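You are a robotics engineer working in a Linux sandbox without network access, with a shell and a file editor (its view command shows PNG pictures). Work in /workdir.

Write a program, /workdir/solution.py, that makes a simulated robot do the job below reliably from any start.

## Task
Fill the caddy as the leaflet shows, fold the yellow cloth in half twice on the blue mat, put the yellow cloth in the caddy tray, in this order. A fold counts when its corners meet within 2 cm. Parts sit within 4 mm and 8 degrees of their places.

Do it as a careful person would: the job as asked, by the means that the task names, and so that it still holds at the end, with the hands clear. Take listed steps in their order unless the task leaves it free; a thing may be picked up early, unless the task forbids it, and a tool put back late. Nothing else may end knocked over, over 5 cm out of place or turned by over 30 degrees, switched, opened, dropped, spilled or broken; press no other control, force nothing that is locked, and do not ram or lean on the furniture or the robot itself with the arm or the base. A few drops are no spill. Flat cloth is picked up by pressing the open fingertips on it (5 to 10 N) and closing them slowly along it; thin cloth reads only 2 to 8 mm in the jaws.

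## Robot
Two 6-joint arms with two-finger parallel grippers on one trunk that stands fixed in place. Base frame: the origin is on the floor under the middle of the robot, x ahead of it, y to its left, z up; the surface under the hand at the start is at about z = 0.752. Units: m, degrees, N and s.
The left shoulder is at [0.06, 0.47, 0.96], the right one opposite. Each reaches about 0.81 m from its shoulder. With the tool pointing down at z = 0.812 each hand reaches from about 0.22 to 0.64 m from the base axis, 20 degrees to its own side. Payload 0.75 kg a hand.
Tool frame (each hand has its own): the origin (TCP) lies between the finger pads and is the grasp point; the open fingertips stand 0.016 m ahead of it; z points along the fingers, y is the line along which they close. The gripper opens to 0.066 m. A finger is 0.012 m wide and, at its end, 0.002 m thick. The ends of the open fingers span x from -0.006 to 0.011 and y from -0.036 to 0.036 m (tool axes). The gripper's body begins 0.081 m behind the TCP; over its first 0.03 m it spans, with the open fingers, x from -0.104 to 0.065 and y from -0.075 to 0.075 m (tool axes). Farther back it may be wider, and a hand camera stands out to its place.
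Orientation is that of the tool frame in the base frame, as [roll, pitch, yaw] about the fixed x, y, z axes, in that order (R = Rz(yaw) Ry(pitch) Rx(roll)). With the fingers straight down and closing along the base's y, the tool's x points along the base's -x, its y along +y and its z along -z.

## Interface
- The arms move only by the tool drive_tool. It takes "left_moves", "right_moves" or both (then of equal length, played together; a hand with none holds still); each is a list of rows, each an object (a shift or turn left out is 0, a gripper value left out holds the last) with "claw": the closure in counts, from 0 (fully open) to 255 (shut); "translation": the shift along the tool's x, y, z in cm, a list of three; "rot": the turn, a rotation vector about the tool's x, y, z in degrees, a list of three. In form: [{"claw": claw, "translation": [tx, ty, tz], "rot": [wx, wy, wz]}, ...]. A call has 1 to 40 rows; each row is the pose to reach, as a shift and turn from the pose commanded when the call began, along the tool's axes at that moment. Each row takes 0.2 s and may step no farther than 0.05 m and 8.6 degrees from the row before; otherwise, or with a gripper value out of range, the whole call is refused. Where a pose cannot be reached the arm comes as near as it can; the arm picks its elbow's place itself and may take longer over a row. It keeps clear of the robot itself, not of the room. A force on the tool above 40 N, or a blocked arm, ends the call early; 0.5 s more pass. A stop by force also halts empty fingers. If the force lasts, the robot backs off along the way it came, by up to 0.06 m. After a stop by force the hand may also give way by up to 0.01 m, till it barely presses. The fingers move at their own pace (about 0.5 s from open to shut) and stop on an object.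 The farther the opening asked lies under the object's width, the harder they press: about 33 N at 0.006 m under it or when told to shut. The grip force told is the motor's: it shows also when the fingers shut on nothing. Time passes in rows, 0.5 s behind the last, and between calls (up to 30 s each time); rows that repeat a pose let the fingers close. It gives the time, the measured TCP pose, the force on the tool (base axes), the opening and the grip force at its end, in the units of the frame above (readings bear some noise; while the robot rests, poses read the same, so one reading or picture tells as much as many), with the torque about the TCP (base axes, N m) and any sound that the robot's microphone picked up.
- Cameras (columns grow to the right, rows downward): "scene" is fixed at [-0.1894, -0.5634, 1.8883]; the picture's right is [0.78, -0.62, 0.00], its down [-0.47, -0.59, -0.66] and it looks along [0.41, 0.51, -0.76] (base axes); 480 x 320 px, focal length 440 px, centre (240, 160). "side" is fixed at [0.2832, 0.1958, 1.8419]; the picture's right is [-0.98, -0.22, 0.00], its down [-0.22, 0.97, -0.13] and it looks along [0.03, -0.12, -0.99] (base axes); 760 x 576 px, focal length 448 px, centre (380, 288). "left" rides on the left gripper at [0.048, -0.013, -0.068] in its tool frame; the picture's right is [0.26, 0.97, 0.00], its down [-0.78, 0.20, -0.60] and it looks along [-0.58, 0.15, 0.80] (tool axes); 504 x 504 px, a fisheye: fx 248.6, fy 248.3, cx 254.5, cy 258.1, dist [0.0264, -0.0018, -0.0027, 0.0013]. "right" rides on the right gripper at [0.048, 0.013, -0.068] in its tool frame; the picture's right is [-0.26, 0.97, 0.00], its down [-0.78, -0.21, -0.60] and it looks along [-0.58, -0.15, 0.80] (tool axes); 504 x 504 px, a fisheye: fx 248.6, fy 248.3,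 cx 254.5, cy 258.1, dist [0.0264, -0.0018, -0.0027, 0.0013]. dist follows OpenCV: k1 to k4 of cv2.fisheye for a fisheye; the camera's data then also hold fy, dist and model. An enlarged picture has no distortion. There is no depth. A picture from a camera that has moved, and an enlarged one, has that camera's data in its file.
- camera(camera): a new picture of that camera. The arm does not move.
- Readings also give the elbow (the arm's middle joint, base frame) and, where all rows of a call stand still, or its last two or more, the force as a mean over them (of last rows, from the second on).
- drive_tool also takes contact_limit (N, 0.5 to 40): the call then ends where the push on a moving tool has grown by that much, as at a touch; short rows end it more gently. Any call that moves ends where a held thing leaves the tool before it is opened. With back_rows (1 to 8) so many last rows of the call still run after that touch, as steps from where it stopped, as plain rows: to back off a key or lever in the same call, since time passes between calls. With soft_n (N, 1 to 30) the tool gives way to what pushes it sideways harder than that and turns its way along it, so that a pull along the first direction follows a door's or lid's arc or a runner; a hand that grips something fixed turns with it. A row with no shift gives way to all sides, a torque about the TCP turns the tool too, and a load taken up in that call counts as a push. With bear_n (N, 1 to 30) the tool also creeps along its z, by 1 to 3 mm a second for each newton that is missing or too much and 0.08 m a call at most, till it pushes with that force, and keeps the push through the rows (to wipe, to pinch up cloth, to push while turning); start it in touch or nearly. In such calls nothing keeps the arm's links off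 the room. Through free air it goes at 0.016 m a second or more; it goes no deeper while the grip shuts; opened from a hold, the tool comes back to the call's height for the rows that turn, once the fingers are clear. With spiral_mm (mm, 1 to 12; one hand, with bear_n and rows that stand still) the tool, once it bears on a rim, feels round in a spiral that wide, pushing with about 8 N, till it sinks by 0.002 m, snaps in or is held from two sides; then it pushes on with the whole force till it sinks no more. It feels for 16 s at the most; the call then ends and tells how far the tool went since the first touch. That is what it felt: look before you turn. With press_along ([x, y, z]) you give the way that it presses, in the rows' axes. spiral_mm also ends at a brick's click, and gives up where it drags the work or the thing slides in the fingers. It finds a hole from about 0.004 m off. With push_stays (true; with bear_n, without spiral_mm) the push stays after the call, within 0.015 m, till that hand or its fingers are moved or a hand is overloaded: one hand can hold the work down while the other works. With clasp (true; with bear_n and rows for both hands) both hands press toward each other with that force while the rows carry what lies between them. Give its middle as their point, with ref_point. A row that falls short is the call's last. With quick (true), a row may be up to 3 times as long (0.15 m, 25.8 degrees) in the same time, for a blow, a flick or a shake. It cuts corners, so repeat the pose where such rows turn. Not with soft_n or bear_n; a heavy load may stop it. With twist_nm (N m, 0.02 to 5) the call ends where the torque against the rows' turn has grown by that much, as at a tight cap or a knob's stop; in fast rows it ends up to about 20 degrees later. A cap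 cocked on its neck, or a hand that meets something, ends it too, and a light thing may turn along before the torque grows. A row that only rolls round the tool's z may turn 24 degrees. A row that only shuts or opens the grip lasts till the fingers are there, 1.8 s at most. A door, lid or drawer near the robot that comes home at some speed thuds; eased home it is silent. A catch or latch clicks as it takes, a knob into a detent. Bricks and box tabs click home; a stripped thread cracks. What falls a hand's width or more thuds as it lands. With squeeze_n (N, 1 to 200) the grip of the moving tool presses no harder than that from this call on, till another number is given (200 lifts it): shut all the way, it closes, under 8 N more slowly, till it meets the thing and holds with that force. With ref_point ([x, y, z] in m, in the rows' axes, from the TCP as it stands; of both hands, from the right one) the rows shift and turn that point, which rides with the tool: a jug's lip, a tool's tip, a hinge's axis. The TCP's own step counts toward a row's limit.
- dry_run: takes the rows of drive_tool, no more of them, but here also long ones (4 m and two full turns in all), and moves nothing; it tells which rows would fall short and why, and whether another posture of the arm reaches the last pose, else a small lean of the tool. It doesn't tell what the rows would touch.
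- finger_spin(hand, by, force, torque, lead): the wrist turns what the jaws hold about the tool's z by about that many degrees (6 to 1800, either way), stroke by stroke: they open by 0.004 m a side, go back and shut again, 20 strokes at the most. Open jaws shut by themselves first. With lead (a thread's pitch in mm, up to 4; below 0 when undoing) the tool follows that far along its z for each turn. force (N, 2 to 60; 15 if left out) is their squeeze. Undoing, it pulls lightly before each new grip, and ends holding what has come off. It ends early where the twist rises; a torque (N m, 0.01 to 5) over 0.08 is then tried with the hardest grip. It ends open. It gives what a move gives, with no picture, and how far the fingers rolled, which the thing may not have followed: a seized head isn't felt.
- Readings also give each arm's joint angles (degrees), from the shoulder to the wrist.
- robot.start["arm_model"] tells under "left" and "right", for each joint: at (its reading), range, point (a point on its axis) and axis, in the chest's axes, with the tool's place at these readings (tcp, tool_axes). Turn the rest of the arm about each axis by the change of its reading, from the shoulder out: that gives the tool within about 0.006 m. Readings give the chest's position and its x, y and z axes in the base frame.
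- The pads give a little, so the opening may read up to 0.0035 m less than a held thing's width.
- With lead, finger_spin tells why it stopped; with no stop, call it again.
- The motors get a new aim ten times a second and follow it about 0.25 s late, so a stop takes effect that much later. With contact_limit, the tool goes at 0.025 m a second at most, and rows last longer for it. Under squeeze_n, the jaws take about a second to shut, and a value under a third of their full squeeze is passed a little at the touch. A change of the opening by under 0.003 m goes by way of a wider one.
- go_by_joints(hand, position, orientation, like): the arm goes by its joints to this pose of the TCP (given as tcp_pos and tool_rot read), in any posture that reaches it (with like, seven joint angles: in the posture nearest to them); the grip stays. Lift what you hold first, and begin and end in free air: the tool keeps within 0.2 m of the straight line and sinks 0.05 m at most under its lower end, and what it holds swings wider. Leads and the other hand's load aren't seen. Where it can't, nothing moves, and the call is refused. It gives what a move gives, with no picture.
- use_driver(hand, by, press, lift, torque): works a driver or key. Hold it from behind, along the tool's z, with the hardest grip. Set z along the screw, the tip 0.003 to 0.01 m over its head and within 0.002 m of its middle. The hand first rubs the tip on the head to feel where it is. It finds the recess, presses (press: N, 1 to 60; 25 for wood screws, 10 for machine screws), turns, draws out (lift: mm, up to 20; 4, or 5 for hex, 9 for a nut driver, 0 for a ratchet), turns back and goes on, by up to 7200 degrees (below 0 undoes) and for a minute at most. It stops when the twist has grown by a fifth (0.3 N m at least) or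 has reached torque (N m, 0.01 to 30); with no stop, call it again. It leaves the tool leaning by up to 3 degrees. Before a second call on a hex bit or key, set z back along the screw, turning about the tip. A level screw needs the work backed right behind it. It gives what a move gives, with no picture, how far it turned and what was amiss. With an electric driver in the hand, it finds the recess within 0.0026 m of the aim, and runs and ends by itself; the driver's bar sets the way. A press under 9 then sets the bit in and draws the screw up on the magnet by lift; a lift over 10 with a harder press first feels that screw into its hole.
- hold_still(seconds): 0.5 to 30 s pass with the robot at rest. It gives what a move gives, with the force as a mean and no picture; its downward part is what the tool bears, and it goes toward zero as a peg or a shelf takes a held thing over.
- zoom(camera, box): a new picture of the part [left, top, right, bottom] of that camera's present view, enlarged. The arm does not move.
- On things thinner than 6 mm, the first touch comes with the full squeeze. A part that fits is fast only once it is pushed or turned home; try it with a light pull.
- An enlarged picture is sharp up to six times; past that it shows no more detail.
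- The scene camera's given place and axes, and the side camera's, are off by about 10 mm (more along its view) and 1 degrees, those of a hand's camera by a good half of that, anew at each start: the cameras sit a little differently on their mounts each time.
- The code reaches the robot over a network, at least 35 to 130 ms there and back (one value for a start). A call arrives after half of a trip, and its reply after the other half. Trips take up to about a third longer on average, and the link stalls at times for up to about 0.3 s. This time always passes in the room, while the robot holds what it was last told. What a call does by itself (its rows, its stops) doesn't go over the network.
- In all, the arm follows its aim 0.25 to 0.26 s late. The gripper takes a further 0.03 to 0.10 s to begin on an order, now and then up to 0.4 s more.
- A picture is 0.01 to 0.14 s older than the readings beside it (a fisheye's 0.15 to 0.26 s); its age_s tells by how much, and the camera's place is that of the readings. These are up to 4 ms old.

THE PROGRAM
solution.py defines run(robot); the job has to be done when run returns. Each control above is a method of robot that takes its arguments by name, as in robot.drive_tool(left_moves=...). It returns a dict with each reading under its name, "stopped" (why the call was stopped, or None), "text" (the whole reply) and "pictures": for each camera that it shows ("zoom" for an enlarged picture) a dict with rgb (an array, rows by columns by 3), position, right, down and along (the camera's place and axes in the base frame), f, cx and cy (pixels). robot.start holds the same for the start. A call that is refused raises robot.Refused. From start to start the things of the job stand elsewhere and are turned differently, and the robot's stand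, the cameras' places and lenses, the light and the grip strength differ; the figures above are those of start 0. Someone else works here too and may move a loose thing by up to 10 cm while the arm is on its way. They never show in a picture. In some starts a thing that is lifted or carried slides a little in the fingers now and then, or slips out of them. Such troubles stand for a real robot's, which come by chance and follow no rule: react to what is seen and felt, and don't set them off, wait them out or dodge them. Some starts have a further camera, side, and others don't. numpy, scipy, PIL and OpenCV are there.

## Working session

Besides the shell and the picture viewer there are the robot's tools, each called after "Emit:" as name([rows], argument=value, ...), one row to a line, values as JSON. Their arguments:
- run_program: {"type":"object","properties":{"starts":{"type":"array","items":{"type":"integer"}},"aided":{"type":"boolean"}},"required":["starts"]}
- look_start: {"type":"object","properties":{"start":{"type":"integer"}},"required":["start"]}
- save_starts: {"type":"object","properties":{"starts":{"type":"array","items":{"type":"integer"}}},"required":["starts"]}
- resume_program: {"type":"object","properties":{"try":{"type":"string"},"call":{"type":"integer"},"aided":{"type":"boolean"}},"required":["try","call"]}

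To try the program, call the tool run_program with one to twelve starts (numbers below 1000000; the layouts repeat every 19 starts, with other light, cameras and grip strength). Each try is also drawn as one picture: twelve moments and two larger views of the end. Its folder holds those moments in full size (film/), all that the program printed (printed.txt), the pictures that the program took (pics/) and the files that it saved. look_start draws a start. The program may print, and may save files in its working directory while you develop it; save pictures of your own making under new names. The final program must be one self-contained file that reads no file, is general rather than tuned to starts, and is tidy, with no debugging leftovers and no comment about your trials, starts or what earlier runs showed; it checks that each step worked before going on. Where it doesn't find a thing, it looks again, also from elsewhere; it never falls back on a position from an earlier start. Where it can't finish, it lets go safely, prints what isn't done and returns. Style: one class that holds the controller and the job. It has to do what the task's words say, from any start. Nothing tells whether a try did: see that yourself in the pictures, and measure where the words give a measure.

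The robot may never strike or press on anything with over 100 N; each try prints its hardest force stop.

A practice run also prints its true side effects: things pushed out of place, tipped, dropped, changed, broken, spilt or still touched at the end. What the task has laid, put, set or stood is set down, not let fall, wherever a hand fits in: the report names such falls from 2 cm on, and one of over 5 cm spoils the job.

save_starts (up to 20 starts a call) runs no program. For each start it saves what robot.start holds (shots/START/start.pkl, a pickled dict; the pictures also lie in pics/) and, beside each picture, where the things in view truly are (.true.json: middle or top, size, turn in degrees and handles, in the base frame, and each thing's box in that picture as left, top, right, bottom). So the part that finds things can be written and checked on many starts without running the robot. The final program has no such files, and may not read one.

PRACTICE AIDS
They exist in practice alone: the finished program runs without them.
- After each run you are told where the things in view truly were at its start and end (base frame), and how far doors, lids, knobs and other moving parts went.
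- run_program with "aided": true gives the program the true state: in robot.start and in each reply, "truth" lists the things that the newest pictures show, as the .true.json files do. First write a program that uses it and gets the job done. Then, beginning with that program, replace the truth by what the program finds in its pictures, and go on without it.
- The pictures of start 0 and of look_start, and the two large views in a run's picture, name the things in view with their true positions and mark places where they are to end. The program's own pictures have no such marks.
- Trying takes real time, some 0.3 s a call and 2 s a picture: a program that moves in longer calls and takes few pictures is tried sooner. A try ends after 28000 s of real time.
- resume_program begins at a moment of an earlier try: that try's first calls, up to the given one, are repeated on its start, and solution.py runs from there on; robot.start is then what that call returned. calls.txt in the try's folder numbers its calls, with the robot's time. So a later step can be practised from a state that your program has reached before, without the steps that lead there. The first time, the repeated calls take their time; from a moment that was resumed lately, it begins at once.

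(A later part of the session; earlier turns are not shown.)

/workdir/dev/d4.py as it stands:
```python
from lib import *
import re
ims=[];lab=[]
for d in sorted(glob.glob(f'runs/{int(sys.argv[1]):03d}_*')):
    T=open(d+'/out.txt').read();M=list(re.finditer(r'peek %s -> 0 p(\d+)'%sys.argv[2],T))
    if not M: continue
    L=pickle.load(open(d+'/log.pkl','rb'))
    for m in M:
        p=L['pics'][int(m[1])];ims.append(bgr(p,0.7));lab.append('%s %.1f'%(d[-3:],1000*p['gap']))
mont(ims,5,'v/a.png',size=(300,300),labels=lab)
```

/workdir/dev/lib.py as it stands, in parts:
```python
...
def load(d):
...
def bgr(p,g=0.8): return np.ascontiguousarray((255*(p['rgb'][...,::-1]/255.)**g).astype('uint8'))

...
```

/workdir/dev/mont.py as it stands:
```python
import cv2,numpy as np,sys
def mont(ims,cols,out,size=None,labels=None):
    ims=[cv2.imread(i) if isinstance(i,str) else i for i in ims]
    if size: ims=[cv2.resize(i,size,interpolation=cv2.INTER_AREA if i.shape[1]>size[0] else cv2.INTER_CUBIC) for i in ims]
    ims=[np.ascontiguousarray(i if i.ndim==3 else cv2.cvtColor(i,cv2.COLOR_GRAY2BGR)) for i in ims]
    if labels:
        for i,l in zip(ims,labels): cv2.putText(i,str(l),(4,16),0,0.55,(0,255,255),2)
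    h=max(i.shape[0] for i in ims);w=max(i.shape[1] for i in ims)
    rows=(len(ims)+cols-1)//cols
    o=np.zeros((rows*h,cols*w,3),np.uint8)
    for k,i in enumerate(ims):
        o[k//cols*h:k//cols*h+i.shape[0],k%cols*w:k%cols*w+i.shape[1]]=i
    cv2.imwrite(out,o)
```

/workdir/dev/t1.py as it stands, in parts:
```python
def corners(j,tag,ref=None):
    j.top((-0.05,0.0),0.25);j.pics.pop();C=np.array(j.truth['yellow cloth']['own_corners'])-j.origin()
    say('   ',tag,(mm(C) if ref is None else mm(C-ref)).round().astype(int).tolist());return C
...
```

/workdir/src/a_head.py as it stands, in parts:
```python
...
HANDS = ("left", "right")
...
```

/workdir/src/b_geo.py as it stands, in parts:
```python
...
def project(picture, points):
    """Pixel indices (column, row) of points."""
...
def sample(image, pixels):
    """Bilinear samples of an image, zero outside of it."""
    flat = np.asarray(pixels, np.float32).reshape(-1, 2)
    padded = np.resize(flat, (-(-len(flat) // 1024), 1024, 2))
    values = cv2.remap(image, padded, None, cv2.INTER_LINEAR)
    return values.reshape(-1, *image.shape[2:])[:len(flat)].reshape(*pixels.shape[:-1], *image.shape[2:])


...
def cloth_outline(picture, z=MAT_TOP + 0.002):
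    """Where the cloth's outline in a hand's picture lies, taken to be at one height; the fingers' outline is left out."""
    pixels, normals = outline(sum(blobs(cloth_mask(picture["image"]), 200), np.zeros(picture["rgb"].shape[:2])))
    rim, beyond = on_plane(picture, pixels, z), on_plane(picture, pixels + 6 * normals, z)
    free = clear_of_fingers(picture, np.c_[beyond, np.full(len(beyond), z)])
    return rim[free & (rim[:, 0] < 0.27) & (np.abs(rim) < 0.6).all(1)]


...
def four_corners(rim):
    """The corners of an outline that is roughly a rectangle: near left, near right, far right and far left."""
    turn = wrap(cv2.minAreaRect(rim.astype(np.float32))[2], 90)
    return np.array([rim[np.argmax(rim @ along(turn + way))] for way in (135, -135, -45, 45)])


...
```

View /workdir/v/a.png

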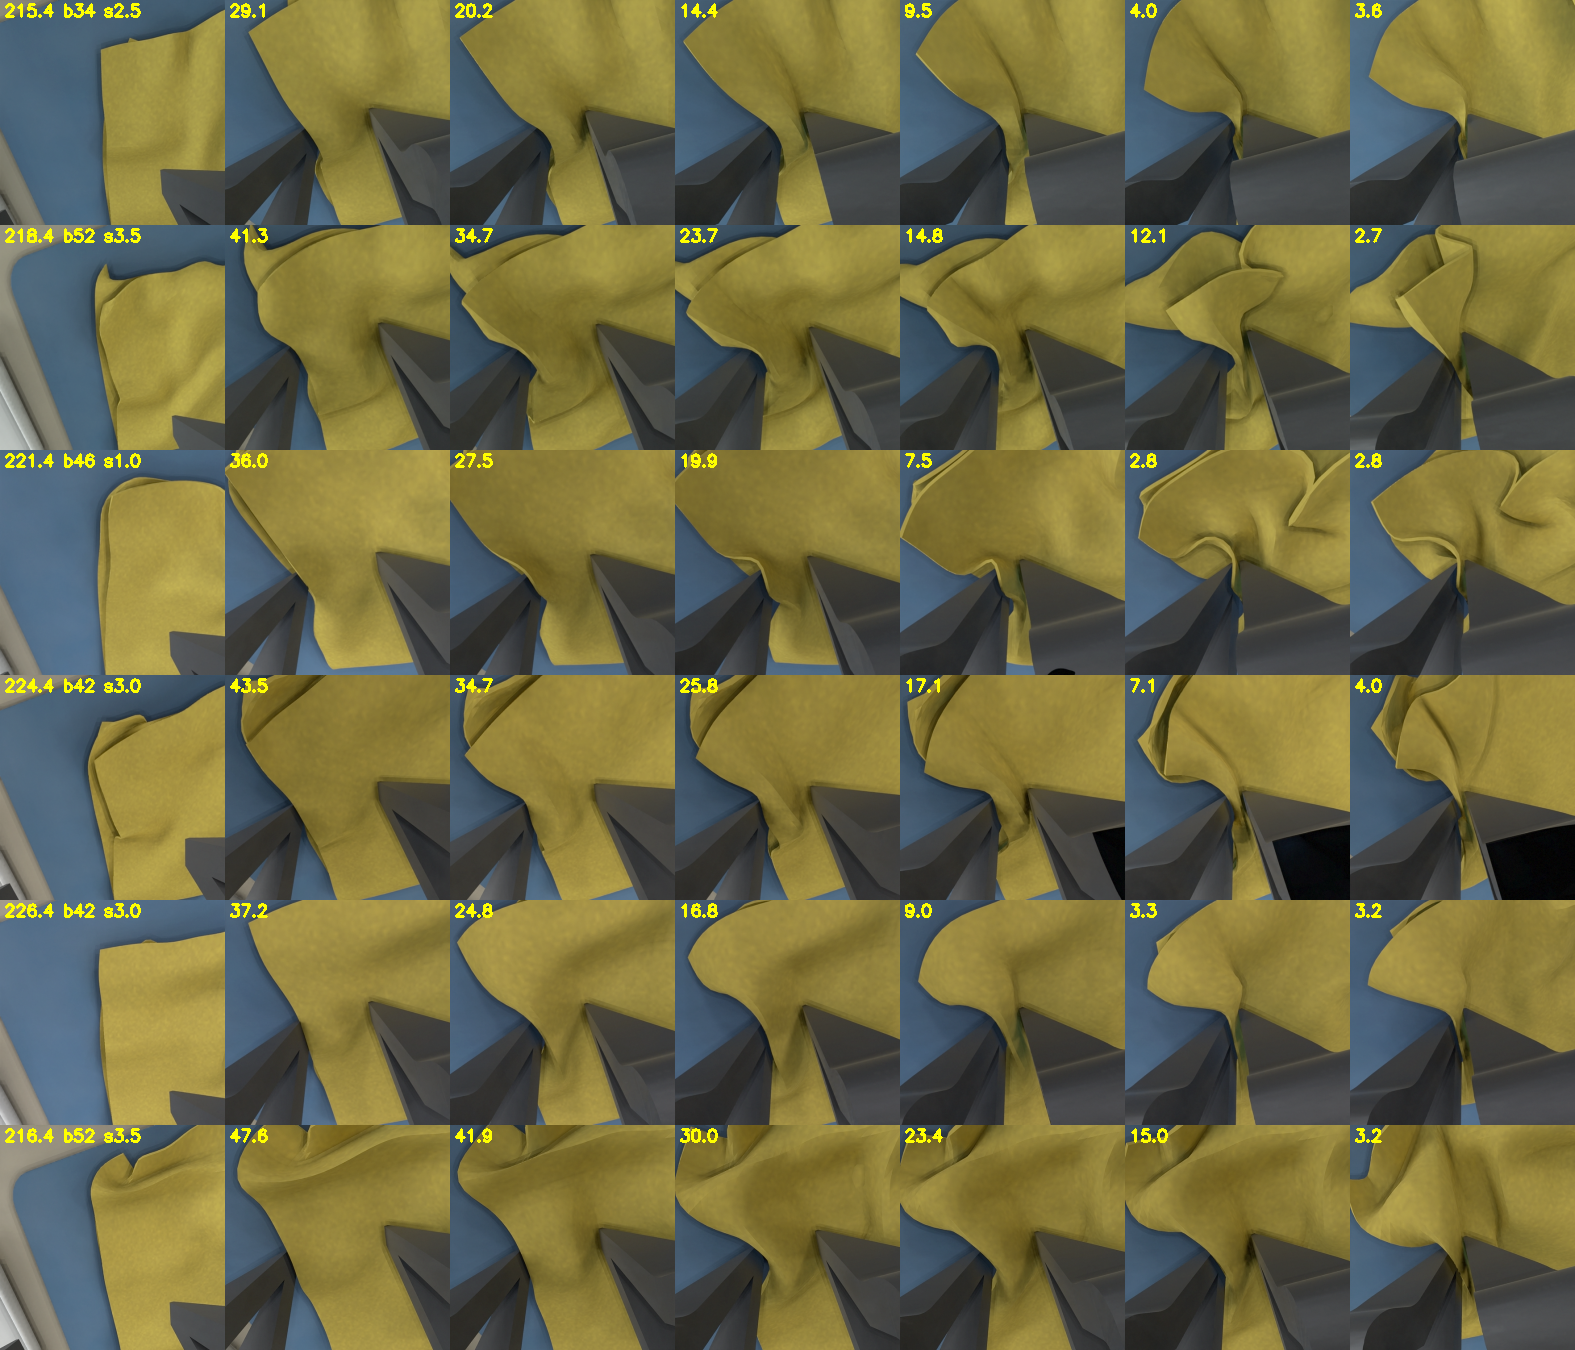

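```bash
cd /workdir
for d in runs/044_*; do echo "== ${d: -3}"; awk '/CHECKPOINT filled/{f=1} /CHECKPOINT one/{print;f=0} f' $d/out.txt | grep -E "fold_once ->|ERR|hanging|fetch|CHECK|REL" | cut -c1-150; done; awk '/CHECKPOINT filled/{f=1} f' runs/044_start213/out.txt | cut -c1-190 | grep -v look | head -70
```

```text
== 209
CHECKPOINT filled 535.0
 610.1 fold_once -> (False, [([-52, 200], 107), ([-48, -96], 86)], 'held', [167, 104], [3.2, 0.7]) p6
 673.4 fold_once -> (True, [([-151, 161], 94), ([-151, -124], 124)], 'held', [104, 95], [0.4, 0.6]) p11
CHECKPOINT one 674.7
== 210
CHECKPOINT filled 380.1
 466.0 fold_once -> (False, [([-150, 148], 108), ([-159, -141], 96)], 'held', [83, 78], [9.8, 0.4]) p7
 524.2 fold_once -> (True, [([-144, 169], 97), ([-155, -119], 103)], 'held', [106, 95], [0.4, 0.3]) p12
CHECKPOINT one 525.3
== 211
CHECKPOINT filled 379.8
 455.3 fold_once -> (False, [([-35, 215], 105), ([-111, -63], 94)], 'held', [171, 100], [3.6, 0.4]) p6
 518.9 fold_once -> (True, [([-132, 171], 94), ([-145, -114], 131)], 'held', [105, 95], [0.4, 0.9]) p11
CHECKPOINT one 520.1
== 212
CHECKPOINT filled 506.1
 599.2 fold_once -> (False, [([-105, 109], 106), ([-86, -182], 95)], 'held', [80, 120], [8.7, 0.5]) p8
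 658.8 fold_once -> (True, [([-148, 168], 92), ([-148, -109], 104)], 'held', [105, 94], [0.5, 0.5]) p13
CHECKPOINT one 660.1
== 213
CHECKPOINT filled 431.7
ERR the cloth slipped or caught
 535.4 hanging_length -> 244 p8
ERR the cloth slipped or caught
 634.4 hanging_length -> 304 p15
 769.7 fold_once -> (False, [([-138, 156], 102), ([-130, -114], 126)], 'held', [135, 131], [4.3, 0.9]) p25
== 215
CHECKPOINT filled 380.6
 454.9 fold_once -> (False, [([-128, 144], 105), ([-136, -147], 95)], 'held', [79, 137], [6.2, 0.4]) p7
 515.9 fold_once -> (True, [([-140, 173], 98), ([-150, -115], 107)], 'held', [103, 93], [0.5, 0.3]) p12
CHECKPOINT one 517.0
== 216
CHECKPOINT filled 404.0
 448.4 hanging_length -> 398 p4
 570.6 fold_once -> (False, [([-135, 179], 96), ([-154, -102], 113)], 'held', [90, 103], [1.6, 0.4]) p14
 633.9 fold_once -> (True, [([-150, 137], 106), ([-136, -150], 102)], 'held', [93, 115], [0.5, 0.2]) p19
CHECKPOINT one 635.1
== 218
CHECKPOINT filled 522.9
 612.4 fold_once -> (False, [([-50, 134], 120), ([-86, -120], 97)], 'held', [168, 125], [8.7, 1.7]) p7
 667.5 fold_once -> (False, [([-141, 172], 105), ([-149, -106], 117)], 'held', [109, 97], [1.5, 0.4]) p12
 725.2 fold_once -> (True, [([-156, 138], 112), ([-144, -141], 104)], 'held', [102, 112], [0.2, 0.3]) p17
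CHECKPOINT one 726.3
== 221
CHECKPOINT filled 421.3
 505.6 fold_once -> (False, [([-62, 166], 105), ([-100, -114], 89)], 'held', [94, 127], [5.1, 0.6]) p7
 564.5 fold_once -> (True, [([-142, 166], 104), ([-142, -119], 131)], 'held', [103, 95], [0.4, 0.9]) p12
CHECKPOINT one 565.6
== 223
CHECKPOINT filled 379.1
 452.9 fold_once -> (False, [([-17, 214], 107), ([-40, -74], 79)], 'held', [169, 110], [3.4, 1.0]) p6
 514.0 fold_once -> (True, [([-144, 176], 100), ([-161, -112], 101)], 'held', [105, 96], [0.4, 0.2]) p11
CHECKPOINT one 515.1
== 224
CHECKPOINT filled 405.9
 480.6 fold_once -> (False, [([-94, 186], 104), ([-122, -104], 95)], 'held', [145, 117], [7.1, 0.5]) p6
 540.5 fold_once -> (True, [([-147, 163], 102), ([-148, -120], 131)], 'held', [103, 93], [0.5, 0.9]) p11
CHECKPOINT one 541.6
== 226
CHECKPOINT filled 381.9
 457.7 fold_once -> (False, [([-35, 200], 105), ([-95, -65], 85)], 'held', [170, 102], [3.1, 0.8]) p6
 519.5 fold_once -> (True, [([-147, 160], 97), ([-149, -123], 130)], 'held', [103, 95], [0.6, 0.8]) p11
CHECKPOINT one 520.8
CHECKPOINT filled 431.7
VARIANT 213 0.008 (0.034, 0.0025, 0.01)
 446.7 scoop left -> (True, [36.0, 290.0], 53, 'tilt', 2, 0.0019, 33.1, 'slip', [5], (0.024,)) p1
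  cloth draw_out [[-166, 119, 753], [-139, -16, 753], [20, 81, 755], [41, 251, 751]] d [138, 190, 246, 186, 322, 171] 0.56 0.792
 471.2 scoop left -> (True, [-150.0, 138.0], -36, 'tilt', 1, 0.0018, 11.1, 'slip', [6], (0.024,)) p3
 490.6 scoop right -> (True, [-183.0, 63.0], 12, 'tilt', 12, 0.0022, 33.3, 'slip', [6], (0.024,)) p5
   stopped 494.0 stopped in row 13 (left hand): the held thing left the tool; the commanded pose is now the
ERR the cloth slipped or caught
  cloth put_cloth_down [[-81, 51, 753], [-45, -37, 776], [-73, -71, 753], [-168, -114, 753]] d [98, 122, 186, 50, 147, 104] 0.28 0.801
 527.8 scoop left -> (True, [-142.0, 28.0], -73, 'tilt', 1, 0.0026, 6.6, 'slip', [4], (0.024,)) p7
 535.4 hanging_length -> 244 p8
  cloth spread [[-11, 47, 753], [-55, 20, 767], [-61, -72, 753], [-92, -38, 753]] d [54, 129, 117, 93, 70, 46] 0.29 0.799
 562.9 scoop left -> (True, [-110.0, 128.0], -49, 'tilt', 1, 0.0026, 7.5, 'slip', [4], (0.024,)) p10
 582.5 scoop right -> (True, [-88.0, 32.0], 70, 'tilt', 19, 0.0013, 33.0, 'slip', [4], (0.024,)) p12
   stopped 584.7 stopped in row 8 (right hand): the held thing left the tool; the commanded pose is now the
ERR the cloth slipped or caught
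  cloth put_cloth_down [[-71, 43, 753], [-51, 54, 753], [-135, 84, 753], [-128, -2, 753]] d [23, 76, 73, 89, 95, 86] 0.2 0.82
 626.7 scoop left -> (True, [-153.0, 30.0], 4, 'tilt', 2, 0.0024, 11.1, 'slip', [4], (0.024,)) p14
 634.4 hanging_length -> 304 p15
 656.4 scoop right -> (True, [-118.0, -99.0], 41, 'tilt', 1, 0.0018, 11.9, 'slip', [4], (0.024,)) p17
 663.4 stretch -> (279, 277) p17
 697.4 scoop left -> (True, [-62.0, 90.0], -26, 'tilt', 2, 0.0021, 20.1, 'slip', [3], (0.024,)) p19
  cloth draw_out [[-113, -74, 765], [-22, -28, 782], [-33, 221, 751], [-160, 137, 753]] d [103, 306, 216, 251, 217, 152] 0.5 0.786
  cloth spread [[-113, -74, 765], [-22, -28, 782], [-33, 221, 751], [-160, 137, 753]] d [103, 306, 216, 251, 217, 152] 0.5 0.786
 726.5 scoop left -> (True, [-158.0, 139.0], -34, 'tilt', 2, 0.0022, 17.5, 'slip', [4], (0.024,)) p22
 741.5 scoop right -> (True, [-114.0, -73.0], 19, 'tilt', 2, 0.0018, 6.5, 'slip', [4], (0.024,)) p23
 747.0 stretch -> (272, 266) p23
 769.7 fold_once -> (False, [([-138, 156], 102), ([-130, -114], 126)], 'held', [135, 131], [4.3, 0.9]) p25
  cloth fold_once [[50, -121, 757], [-125, -117, 762], [-139, 158, 754], [40, 157, 762]] d [175, 337, 278, 276, 320, 179] 0.64 0.782
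Traceback (most recent call last):
  File "solution.py", line 1859, in run
    try: j = Dbg.begin(robot, globals().get('CK')); experiment(j)
                                                    ~~~~~~~~~~^^^
  File "solution.py", line 1994, in experiment
    ends=j.near_ends(*j.find_cloth(),attempt)
                      ~~~~~~~~~~~~^^
  File "solution.py", line 2013, in fc
    if j.now['time_s']-j.t0>(760 if a and a[0]<0.35 else 330): raise TimeoutError
                                                               ^^^^^^^^^^^^^^^^^^
TimeoutError
```

```bash
cd /workdir; python3 dev/d4.py 43 whole2; for s in 190 203 204 205 206 207 208; do echo "== $s"; awk '/scoop right.*, 4\)\)/{f=1} f' runs/043_start$s/out.txt | grep -E "REL|cloth stow" | head -3 | cut -c1-120;  grep -B8 "scoop right.*, 4))" runs/043_start$s/out.txt | grep REL | tail -1; done
```

```text
== 190
REL _held (-1,1,2) (-6,1,4) (-5,-14,5) max 15
  cloth stow [[-127, -237, 755], [-133, -251, 760], [-133, -236, 759], [-128, -236, 757]] d [16, 7, 2, 15, 16, 5] 0.27 0
REL stow (-1,1,2) (-6,1,4) (-6,-14,5) max 16
REL raw (-1,2,2) (-7,7,3) (-2,5,5) max 10
== 203
REL _held (-4,-3,6) (6,-12,12) (7,-16,12) max 21
  cloth stow [[-134, -244, 761], [-124, -253, 767], [-123, -257, 767], [-130, -241, 755]] d [15, 18, 8, 4, 18, 21] 0.26 
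REL stow (-4,-3,6) (6,-12,12) (7,-16,12) max 21
REL raw (-5,2,3) (-6,-2,11) (-4,1,11) max 12
== 204
REL _held (-10,-3,2) (-9,-11,9) (-6,-12,10) max 16
  cloth stow [[-146, -246, 757], [-146, -255, 764], [-143, -255, 765], [-136, -243, 755]] d [11, 12, 11, 3, 18, 17] 0.26
REL stow (-10,-3,2) (-10,-12,9) (-7,-12,10) max 18
REL raw (-9,-1,0) (-14,-5,7) (-13,-4,8) max 16
== 205
REL _held (6,3,3) (0,0,3) (-7,-20,3) max 26
  cloth stow [[-130, -232, 758], [-137, -253, 758], [-130, -233, 755], [-124, -229, 758]] d [22, 3, 7, 21, 27, 8] 0.27 0
REL stow (6,4,3) (0,1,3) (-7,-20,3) max 27
REL raw (6,8,1) (2,8,2) (-3,0,2) max 12
== 206
REL _held (0,0,3) (-5,-2,4) (-7,-21,20) max 29
  cloth stow [[-139, -233, 759], [-141, -252, 775], [-134, -231, 755], [-134, -231, 758]] d [25, 7, 6, 30, 28, 3] 0.27 0
REL stow (0,0,3) (-5,-2,4) (-7,-21,20) max 29
REL raw (1,1,2) (-6,5,2) (-5,-3,22) max 22
== 207
REL _held (6,0,4) (-4,-28,11) (-1,-29,11) max 31
  cloth stow [[-148, -261, 766], [-146, -262, 766], [-144, -233, 755], [-138, -233, 759]] d [2, 30, 30, 31, 31, 7] 0.27 
REL stow (6,0,4) (-4,-28,11) (-2,-29,11) max 31
REL raw (5,1,2) (-6,-16,10) (-3,-12,12) max 21
== 208
REL _held (-2,2,3) (-5,-18,-4) (-5,-23,8) max 25
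  cloth stow [[-144, -258, 769], [-139, -235, 761], [-141, -233, 764], [-145, -253, 757]] d [25, 26, 13, 4, 19, 22] 0.27
REL stow (-2,2,3) (-6,-18,-4) (-5,-23,8) max 25
REL raw (-1,7,3) (-2,3,3) (-1,-1,14) max 14
```

View /workdir/v/a.png

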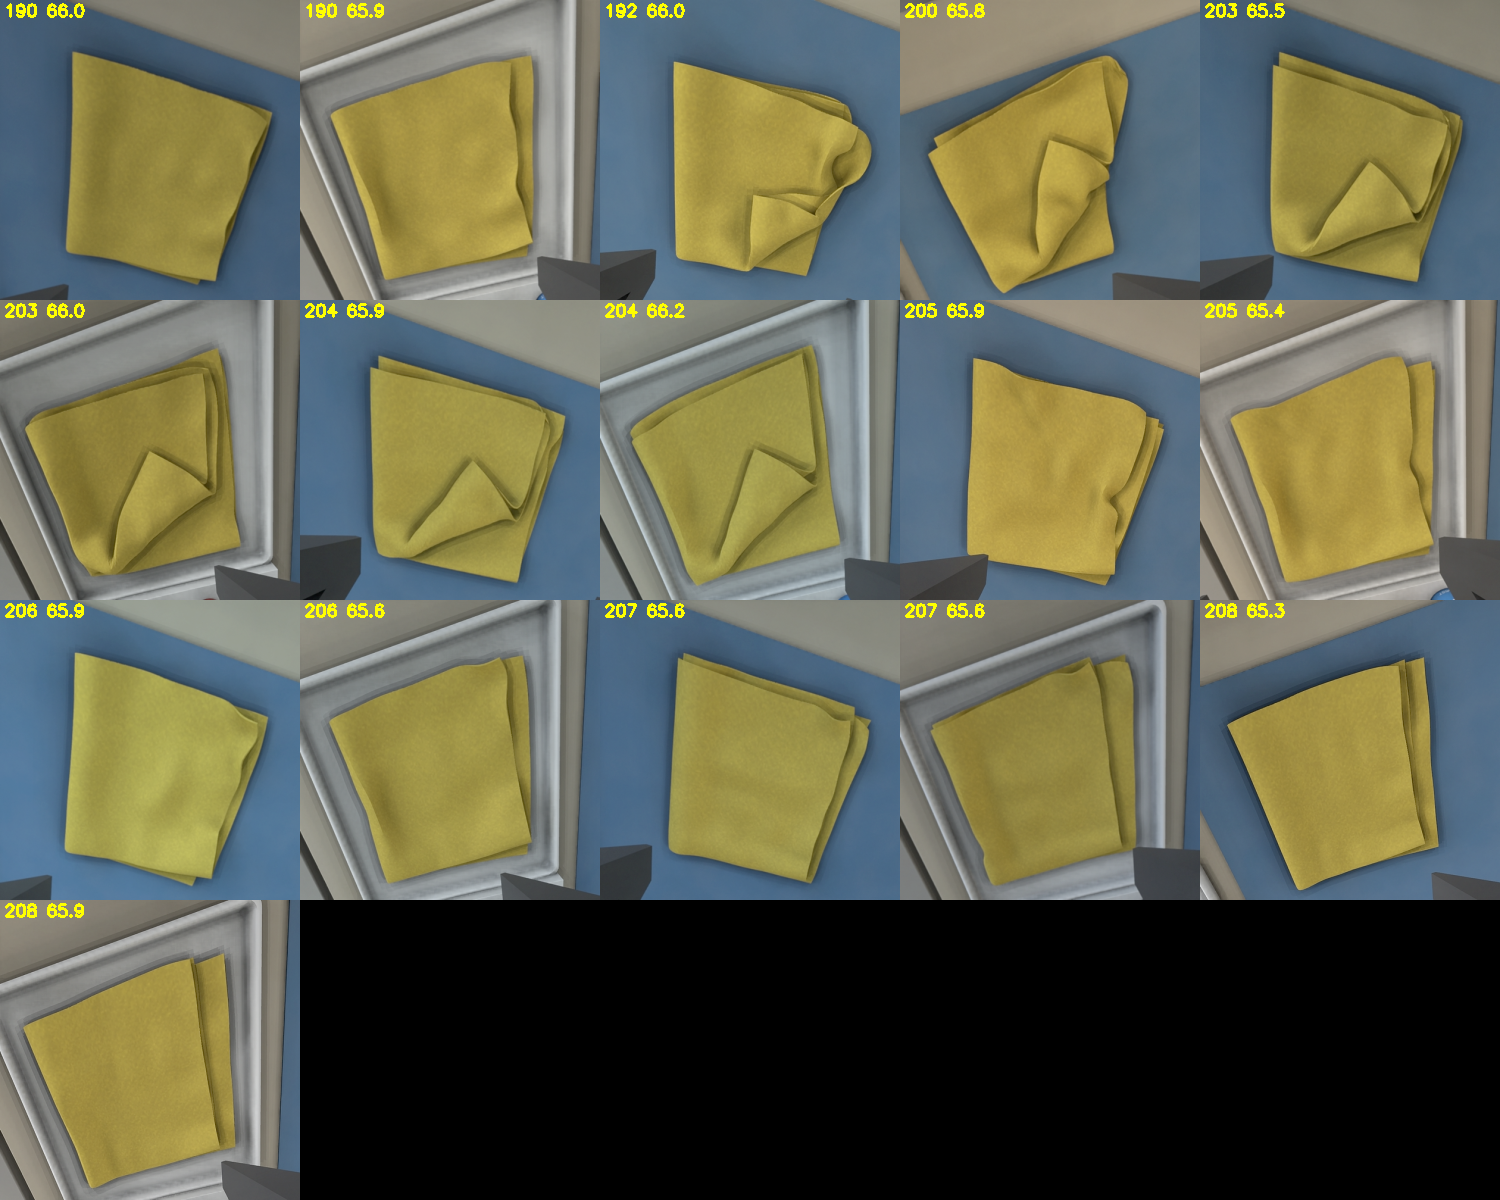

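```bash
cd /workdir; grep -h VARIANT runs/039_*/out.txt runs/040_*/out.txt runs/041_*/out.txt runs/042_*/out.txt | cut -c1-140 | sed 's/\/[^ ]*//'; cat dev/p2.py; grep -n "fold_again\|way\b\|along_edge" old/v4/i_fold.py old/v5/i_fold.py 2>/dev/null | head -20; ls old; grep -n "def variants" -A8 dev/e29.py dev/e30.py | cut -c1-260
```

```text
VARIANT 134  0 0.06 0.012 0.815
VARIANT 136  0 0.048 0 0.8
VARIANT 137  0.03 0.048 0 0.815
VARIANT 138  0 0.06 0 0.815
VARIANT 139  0.03 0.06 0 0.8
VARIANT 140  0 0.048 0.012 0.8
VARIANT 142  0 0.06 0.012 0.815
VARIANT 143  0.03 0.06 0.012 0.8
VARIANT 144  0 0.048 0 0.8
VARIANT 145  0.03 0.048 0 0.815
VARIANT 151  0.03 0.06 0.012 0.8
VARIANT 152  P0 0.012 0.06 0.001 0.0003
VARIANT 153  P1 0.012 0.06 0.006 0.0003
VARIANT 155  P2 0.012 0.06 0.001 0.001
VARIANT 156  P0 0.03 0.06 0.006 0.001
VARIANT 157  P1 0.03 0.06 0.001 0.0003
VARIANT 158  P2 0.03 0.06 0.006 0.0003
VARIANT 159  P0 0.012 0.068 0.006 0.001
VARIANT 161  P1 0.012 0.068 0.001 0.001
VARIANT 162  P2 0.012 0.068 0.006 0.0003
VARIANT 163  P0 0.03 0.068 0.001 0.0003
VARIANT 164  P1 0.03 0.068 0.006 0.001
VARIANT 170  P2 0.03 0.068 0.001 0.001
VARIANT 171  two 0.022 0.0045 0.045 four 0.026 0.007 inset 0.025
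VARIANT 172  two 0.027 0.0045 0.045 four 0.036 0.007 inset 0.04
VARIANT 174  two 0.032 0.0045 0.045 four 0.026 0.012 inset 0.025
VARIANT 175  two 0.022 0.007 0.045 four 0.036 0.012 inset 0.04
VARIANT 176  two 0.027 0.007 0.045 four 0.026 0.007 inset 0.025
VARIANT 177  two 0.032 0.007 0.045 four 0.036 0.007 inset 0.04
VARIANT 180  two 0.027 0.0045 0.06 four 0.036 0.012 inset 0.025
VARIANT 181  two 0.032 0.0045 0.06 four 0.026 0.007 inset 0.04
VARIANT 182  two 0.022 0.007 0.06 four 0.036 0.007 inset 0.025
VARIANT 183  two 0.027 0.007 0.06 four 0.026 0.012 inset 0.04
VARIANT 189  two 0.032 0.007 0.06 four 0.036 0.012 inset 0.025
from lib import *
import re
# p2.py size run:start:tag:nth:cam,...
S=int(sys.argv[1]);ims=[];lab=[];cache={}
for w in sys.argv[2].split(','):
    r,s,t,n,c=w.split(':');d=f'runs/{int(r):03d}_start{s}'
    if d not in cache: cache[d]=pickle.load(open(d+'/log.pkl','rb'))['pics'],open(d+'/out.txt').read()
    L,T=cache[d];i=int(re.findall(r'(?:peek|shots) %s -> 0 p(\d+)'%t,T)[int(n)])+int(c);im=bgr(L[i])
    g=cv2.cvtColor(im,cv2.COLOR_BGR2LAB);g[...,0]=cv2.createCLAHE(2,(2,2)).apply(g[...,0]);im=cv2.cvtColor(g,cv2.COLOR_LAB2BGR)
    if len(t)==1 and 0: im=im[::-1,::-1] if c=='0' else im[20:340,92:412]
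    ims.append(cv2.resize(im,(S,S),interpolation=cv2.INTER_AREA));lab.append(f'{s}/{t}{i}')
mont(ims,min(len(ims),1600//S),'v/a.png',labels=lab)
old/v4/i_fold.py:6:        ends = [rim[np.argmax(rim @ along(way))] for way in (150, -150)]
old/v4/i_fold.py:10:            ends = [rim[np.argmax(rim @ along(way))] for way in (150, -150)]
old/v4/i_fold.py:55:        self.release({hand: -self.fold_sweep * way for hand, way in inward.items()}, 0.022, -0.002)
old/v4/i_fold.py:72:    def take_side(self, ends, layers, way):
old/v4/i_fold.py:73:        """Scoop up all layers on the right side of the folded cloth, some way from its near end; gives the side's heading and the tab."""
old/v4/i_fold.py:78:            spot, out = ends[0] + way * along(yaw), along(yaw - 90)
old/v4/i_fold.py:85:    def fold_again(self, corners):
old/v4/i_fold.py:87:        first, tab = self.take_side(corners[1:3], 2, self.fold_way)
old/v4/i_fold.py:94:        end, onward = at(ends[0] + (self.fold_way - 0.003) * along(last) + tab * along(last - 90), MAT_TOP + 0.012), along(last + 90)
old/v4/i_fold.py:110:        way = [(at(start[:2] + 0.005 * along(first - 90), self.stow_z - 0.015), axes)]
old/v4/i_fold.py:111:        way += [(at(middle + ahead * along(last - 90), z), rot(UP * np.radians(last - first)) @ axes) for ahead, z in (
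old/v4/i_fold.py:113:        self.carry_poses({"right": [self.leaned("right", *step) for step in way]}, pace=0.015, rest=1)
old/v4/i_fold.py:128:                    self.fold_again(corners)
old/v5/i_fold.py:6:        ends = [rim[np.argmax(rim @ along(way))] for way in (150, -150)]
old/v5/i_fold.py:10:            ends = [rim[np.argmax(rim @ along(way))] for way in (150, -150)]
old/v5/i_fold.py:55:        self.release({hand: -self.fold_sweep * way for hand, way in inward.items()}, 0.022, -0.002)
old/v5/i_fold.py:72:    def take_side(self, ends, layers, way):
old/v5/i_fold.py:73:        """Scoop up all layers on the right side of the folded cloth, some way from its near end; gives the side's heading and the tab."""
old/v5/i_fold.py:78:            spot, out = ends[0] + way * along(yaw), along(yaw - 90)
old/v5/i_fold.py:85:    def fold_again(self, corners):
v1
v2
v3
v4
v5
v6
dev/e29.py:40:def variants(j):
dev/e29.py-41-    m=re.search(r'start(\d+)',os.getcwd());n=int(m.group(1)) if m else int(abs(j.fixed['scene']['position'][0])*1e4)
dev/e29.py-42-    j.grip=0.0005;j.fold_sweep=[0,0.03][n%2];j.fold_way=[0.048,0.06][n//2%2];j.over=[0,0.012][n//4%2];j.stow_z=[0.8,0.815][(n+n//2)%2]
dev/e29.py-43-    say('VARIANT',n,os.getcwd(),j.fold_sweep,j.fold_way,j.over,j.stow_z)
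dev/e29.py-44-def experiment(j):
dev/e29.py-45-    if not j.placed:
dev/e29.py-46-        j.get_ready();j.fill_caddy();j.park(*HANDS);j.checkpoint('filled');j.dump();os.rename('log.pkl','items.pkl');del j.pics[:]
dev/e29.py-47-    variants(j);cl(j,tag='start');j.fold_and_stow();j.park(*HANDS);cl(j,tag='end')
dev/e29.py-48-_fc=Dbg.find_cloth
--
dev/e30.py:47:def variants(j):
dev/e30.py-48-    m=re.search(r'start(\d+)',os.getcwd());n=int(m.group(1));k=STARTS.index(n) if n in STARTS else n%12
dev/e30.py-49-    j.profile=PROFILES[k%3];j.fold_sweep=[0.012,0.03][k//3%2];j.fold_way=[0.06,0.068][k//6%2];j.iron=[0.001,0.006][(k+k//6)%2];j.hover=[0.0003,0.001][k//2%2]
dev/e30.py-50-    say('VARIANT',n,os.getcwd(),'P%d'%(k%3),j.fold_sweep,j.fold_way,j.iron,j.hover)
dev/e30.py-51-def experiment(j):
dev/e30.py-52-    if not j.placed:
dev/e30.py-53-        j.get_ready();j.fill_caddy();j.park(*HANDS);j.checkpoint('filled');j.dump();os.rename('log.pkl','items.pkl');del j.pics[:]
dev/e30.py-54-    variants(j);cl(j,tag='start');j.fold_and_stow();j.park(*HANDS);cl(j,tag='end');j.t0+=30;j.fold_and_stow()
dev/e30.py-55-_fc=Dbg.find_cloth
```

```bash
cd /workdir; cat > dev/f1.py <<'E'
from lib import *
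import re
# top views of the cloth right after each fold_again (first hand picture after it)
ims=[];lab=[]
for r in sys.argv[1:]:
  for d in sorted(glob.glob(f'runs/{int(r):03d}_*')):
    if not os.path.exists(d+'/log.pkl'): continue
    T=open(d+'/out.txt').read();V=re.search(r'VARIANT.*',T)
    if not V: continue
    way=[w for w in V[0].split() if w in('0.048','0.06','0.068','0.045')]
    L=None
    for m in re.finditer(r'cloth fold_again (\[\[.*?\]\]) d (\[.*?\])(?:.*\n)+?.*? p(\d+)\n',T):
        C=np.array(eval(m[1]))/1000;dm=max(eval(m[2]))
        if dm>70: continue
        L=L or pickle.load(open(d+'/log.pkl','rb'))
        c=C.mean(0)[:2]+[0.07,-0.07];g=np.stack(np.meshgrid(np.linspace(-0.11,0.11,220),np.linspace(0.11,-0.11,220),indexing='ij'),-1)[::-1]
        best=None
        for p in L['pics'][max(int(m[3])-2,0):int(m[3])+1]:
            if p['camera'] in HANDS:
                im=sample(bgr(p,0.7),project(p,np.dstack([g+c,np.full(g.shape[:2],0.758)])));s=((im[...,0]<0.7*im[...,1])).sum()
                if best is None or (p['n']==int(m[3]) and s>12000): best=im
        if best is not None: ims.append(best);lab.append('%s w%s d%d'%(d[-3:],way[0][3:] if way else '',dm))
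mont(ims,7,'v/a.png',labels=lab)
E
python3 dev/f1.py 39 40 42
```

```text
(no output)
```

View /workdir/v/a.png

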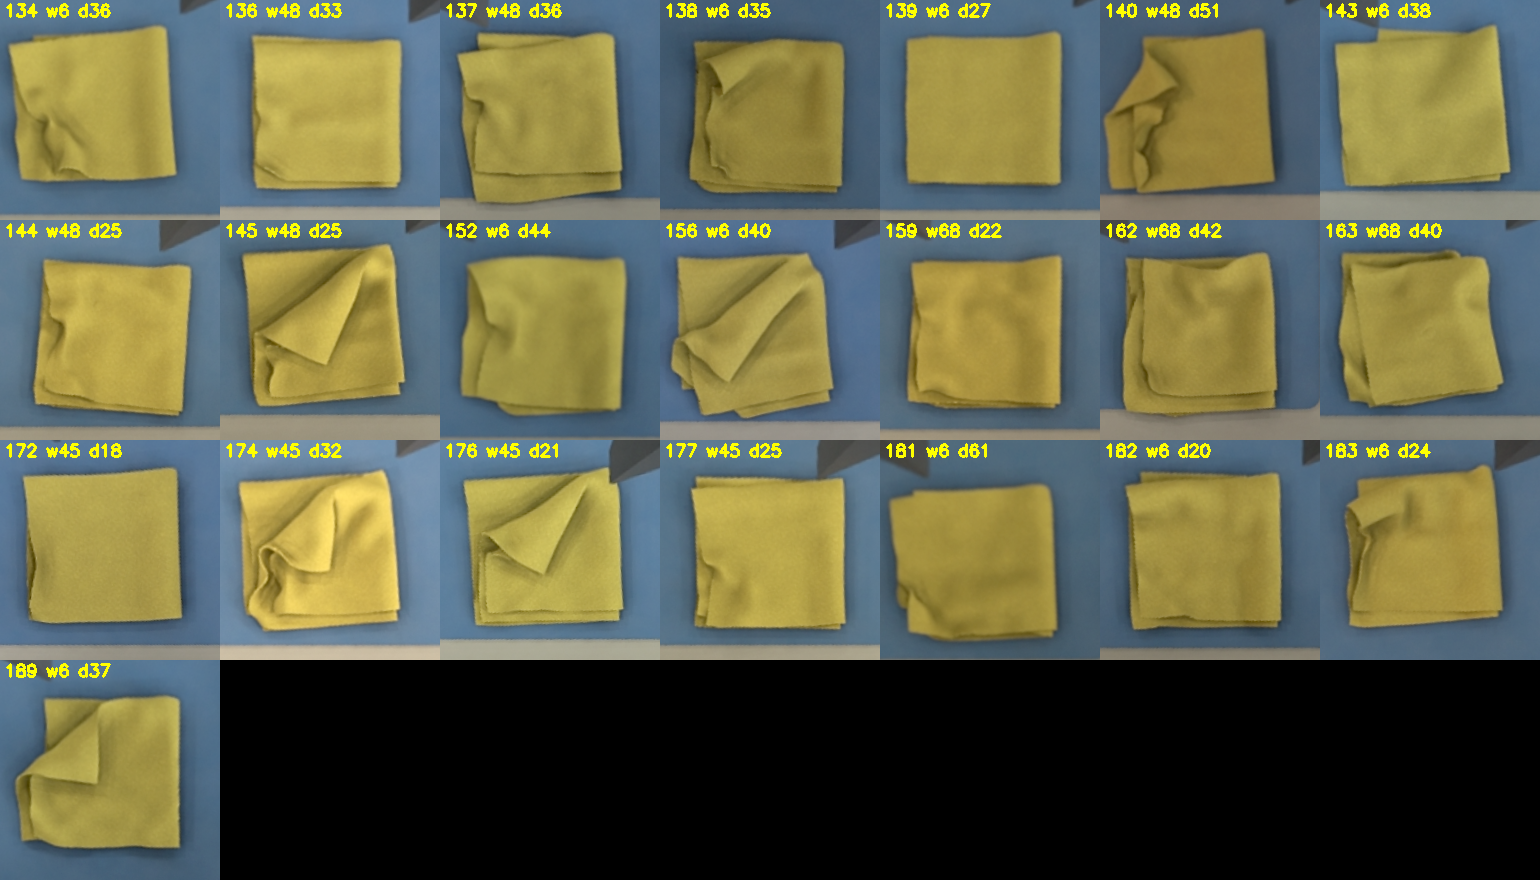

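```bash
cd /workdir; cat > dev/f2.py <<'E'
from lib import *
import re
def edges_on_top(picture, corners, z):
    steps = np.linspace(0, 1, 290)[:, None]
    near, far = (corners[a] + steps * (corners[b] - corners[a]) for a, b in ((0, 1), (3, 2)))
    xy = near + steps[:, None] * (far - near)
    image = sample(picture["image"], project(picture, np.dstack([xy, np.full(xy.shape[:2], z)])))
    light = np.log(image[..., :2].sum(2) + 5)
    G=ndimage.gaussian_gradient_magnitude(light, 1.5)
    return image,G
ims=[];lab=[]
for r in sys.argv[1:]:
  for d in sorted(glob.glob(f'runs/{int(r):03d}_*')):
    if not os.path.exists(d+'/log.pkl'): continue
    T=open(d+'/out.txt').read();M=list(re.finditer(r'peek whole2 -> 0 p(\d+)',T))
    if not M: continue
    L=pickle.load(open(d+'/log.pkl','rb'))
    for m in M:
        p=L['pics'][int(m[1])];p['image']=cv2.GaussianBlur(p['rgb'].astype(np.float32),(0,0),0.8)*L['arm'][p['camera']].gain
        C=four_corners(cloth_outline(p));im,G=edges_on_top(p,C,0.757)
        I=G[55:-55,55:-55];v=np.clip(im[...,::-1]*1.2,0,255).astype(np.uint8);v[G>0.035]=(0,0,255);v[G>0.06]=(255,0,0);cv2.rectangle(v,(55,55),(235,235),(0,255,0),1)
        ims.append(v[::-1]);lab.append('%s %d %d %d'%(d[-3:],*[(I>t).sum() for t in(0.025,0.035,0.06)]))
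mont(ims,7,'v/a.png',size=(220,220),labels=lab)
E
python3 dev/f2.py 43 44
```

```text
(no output)
```

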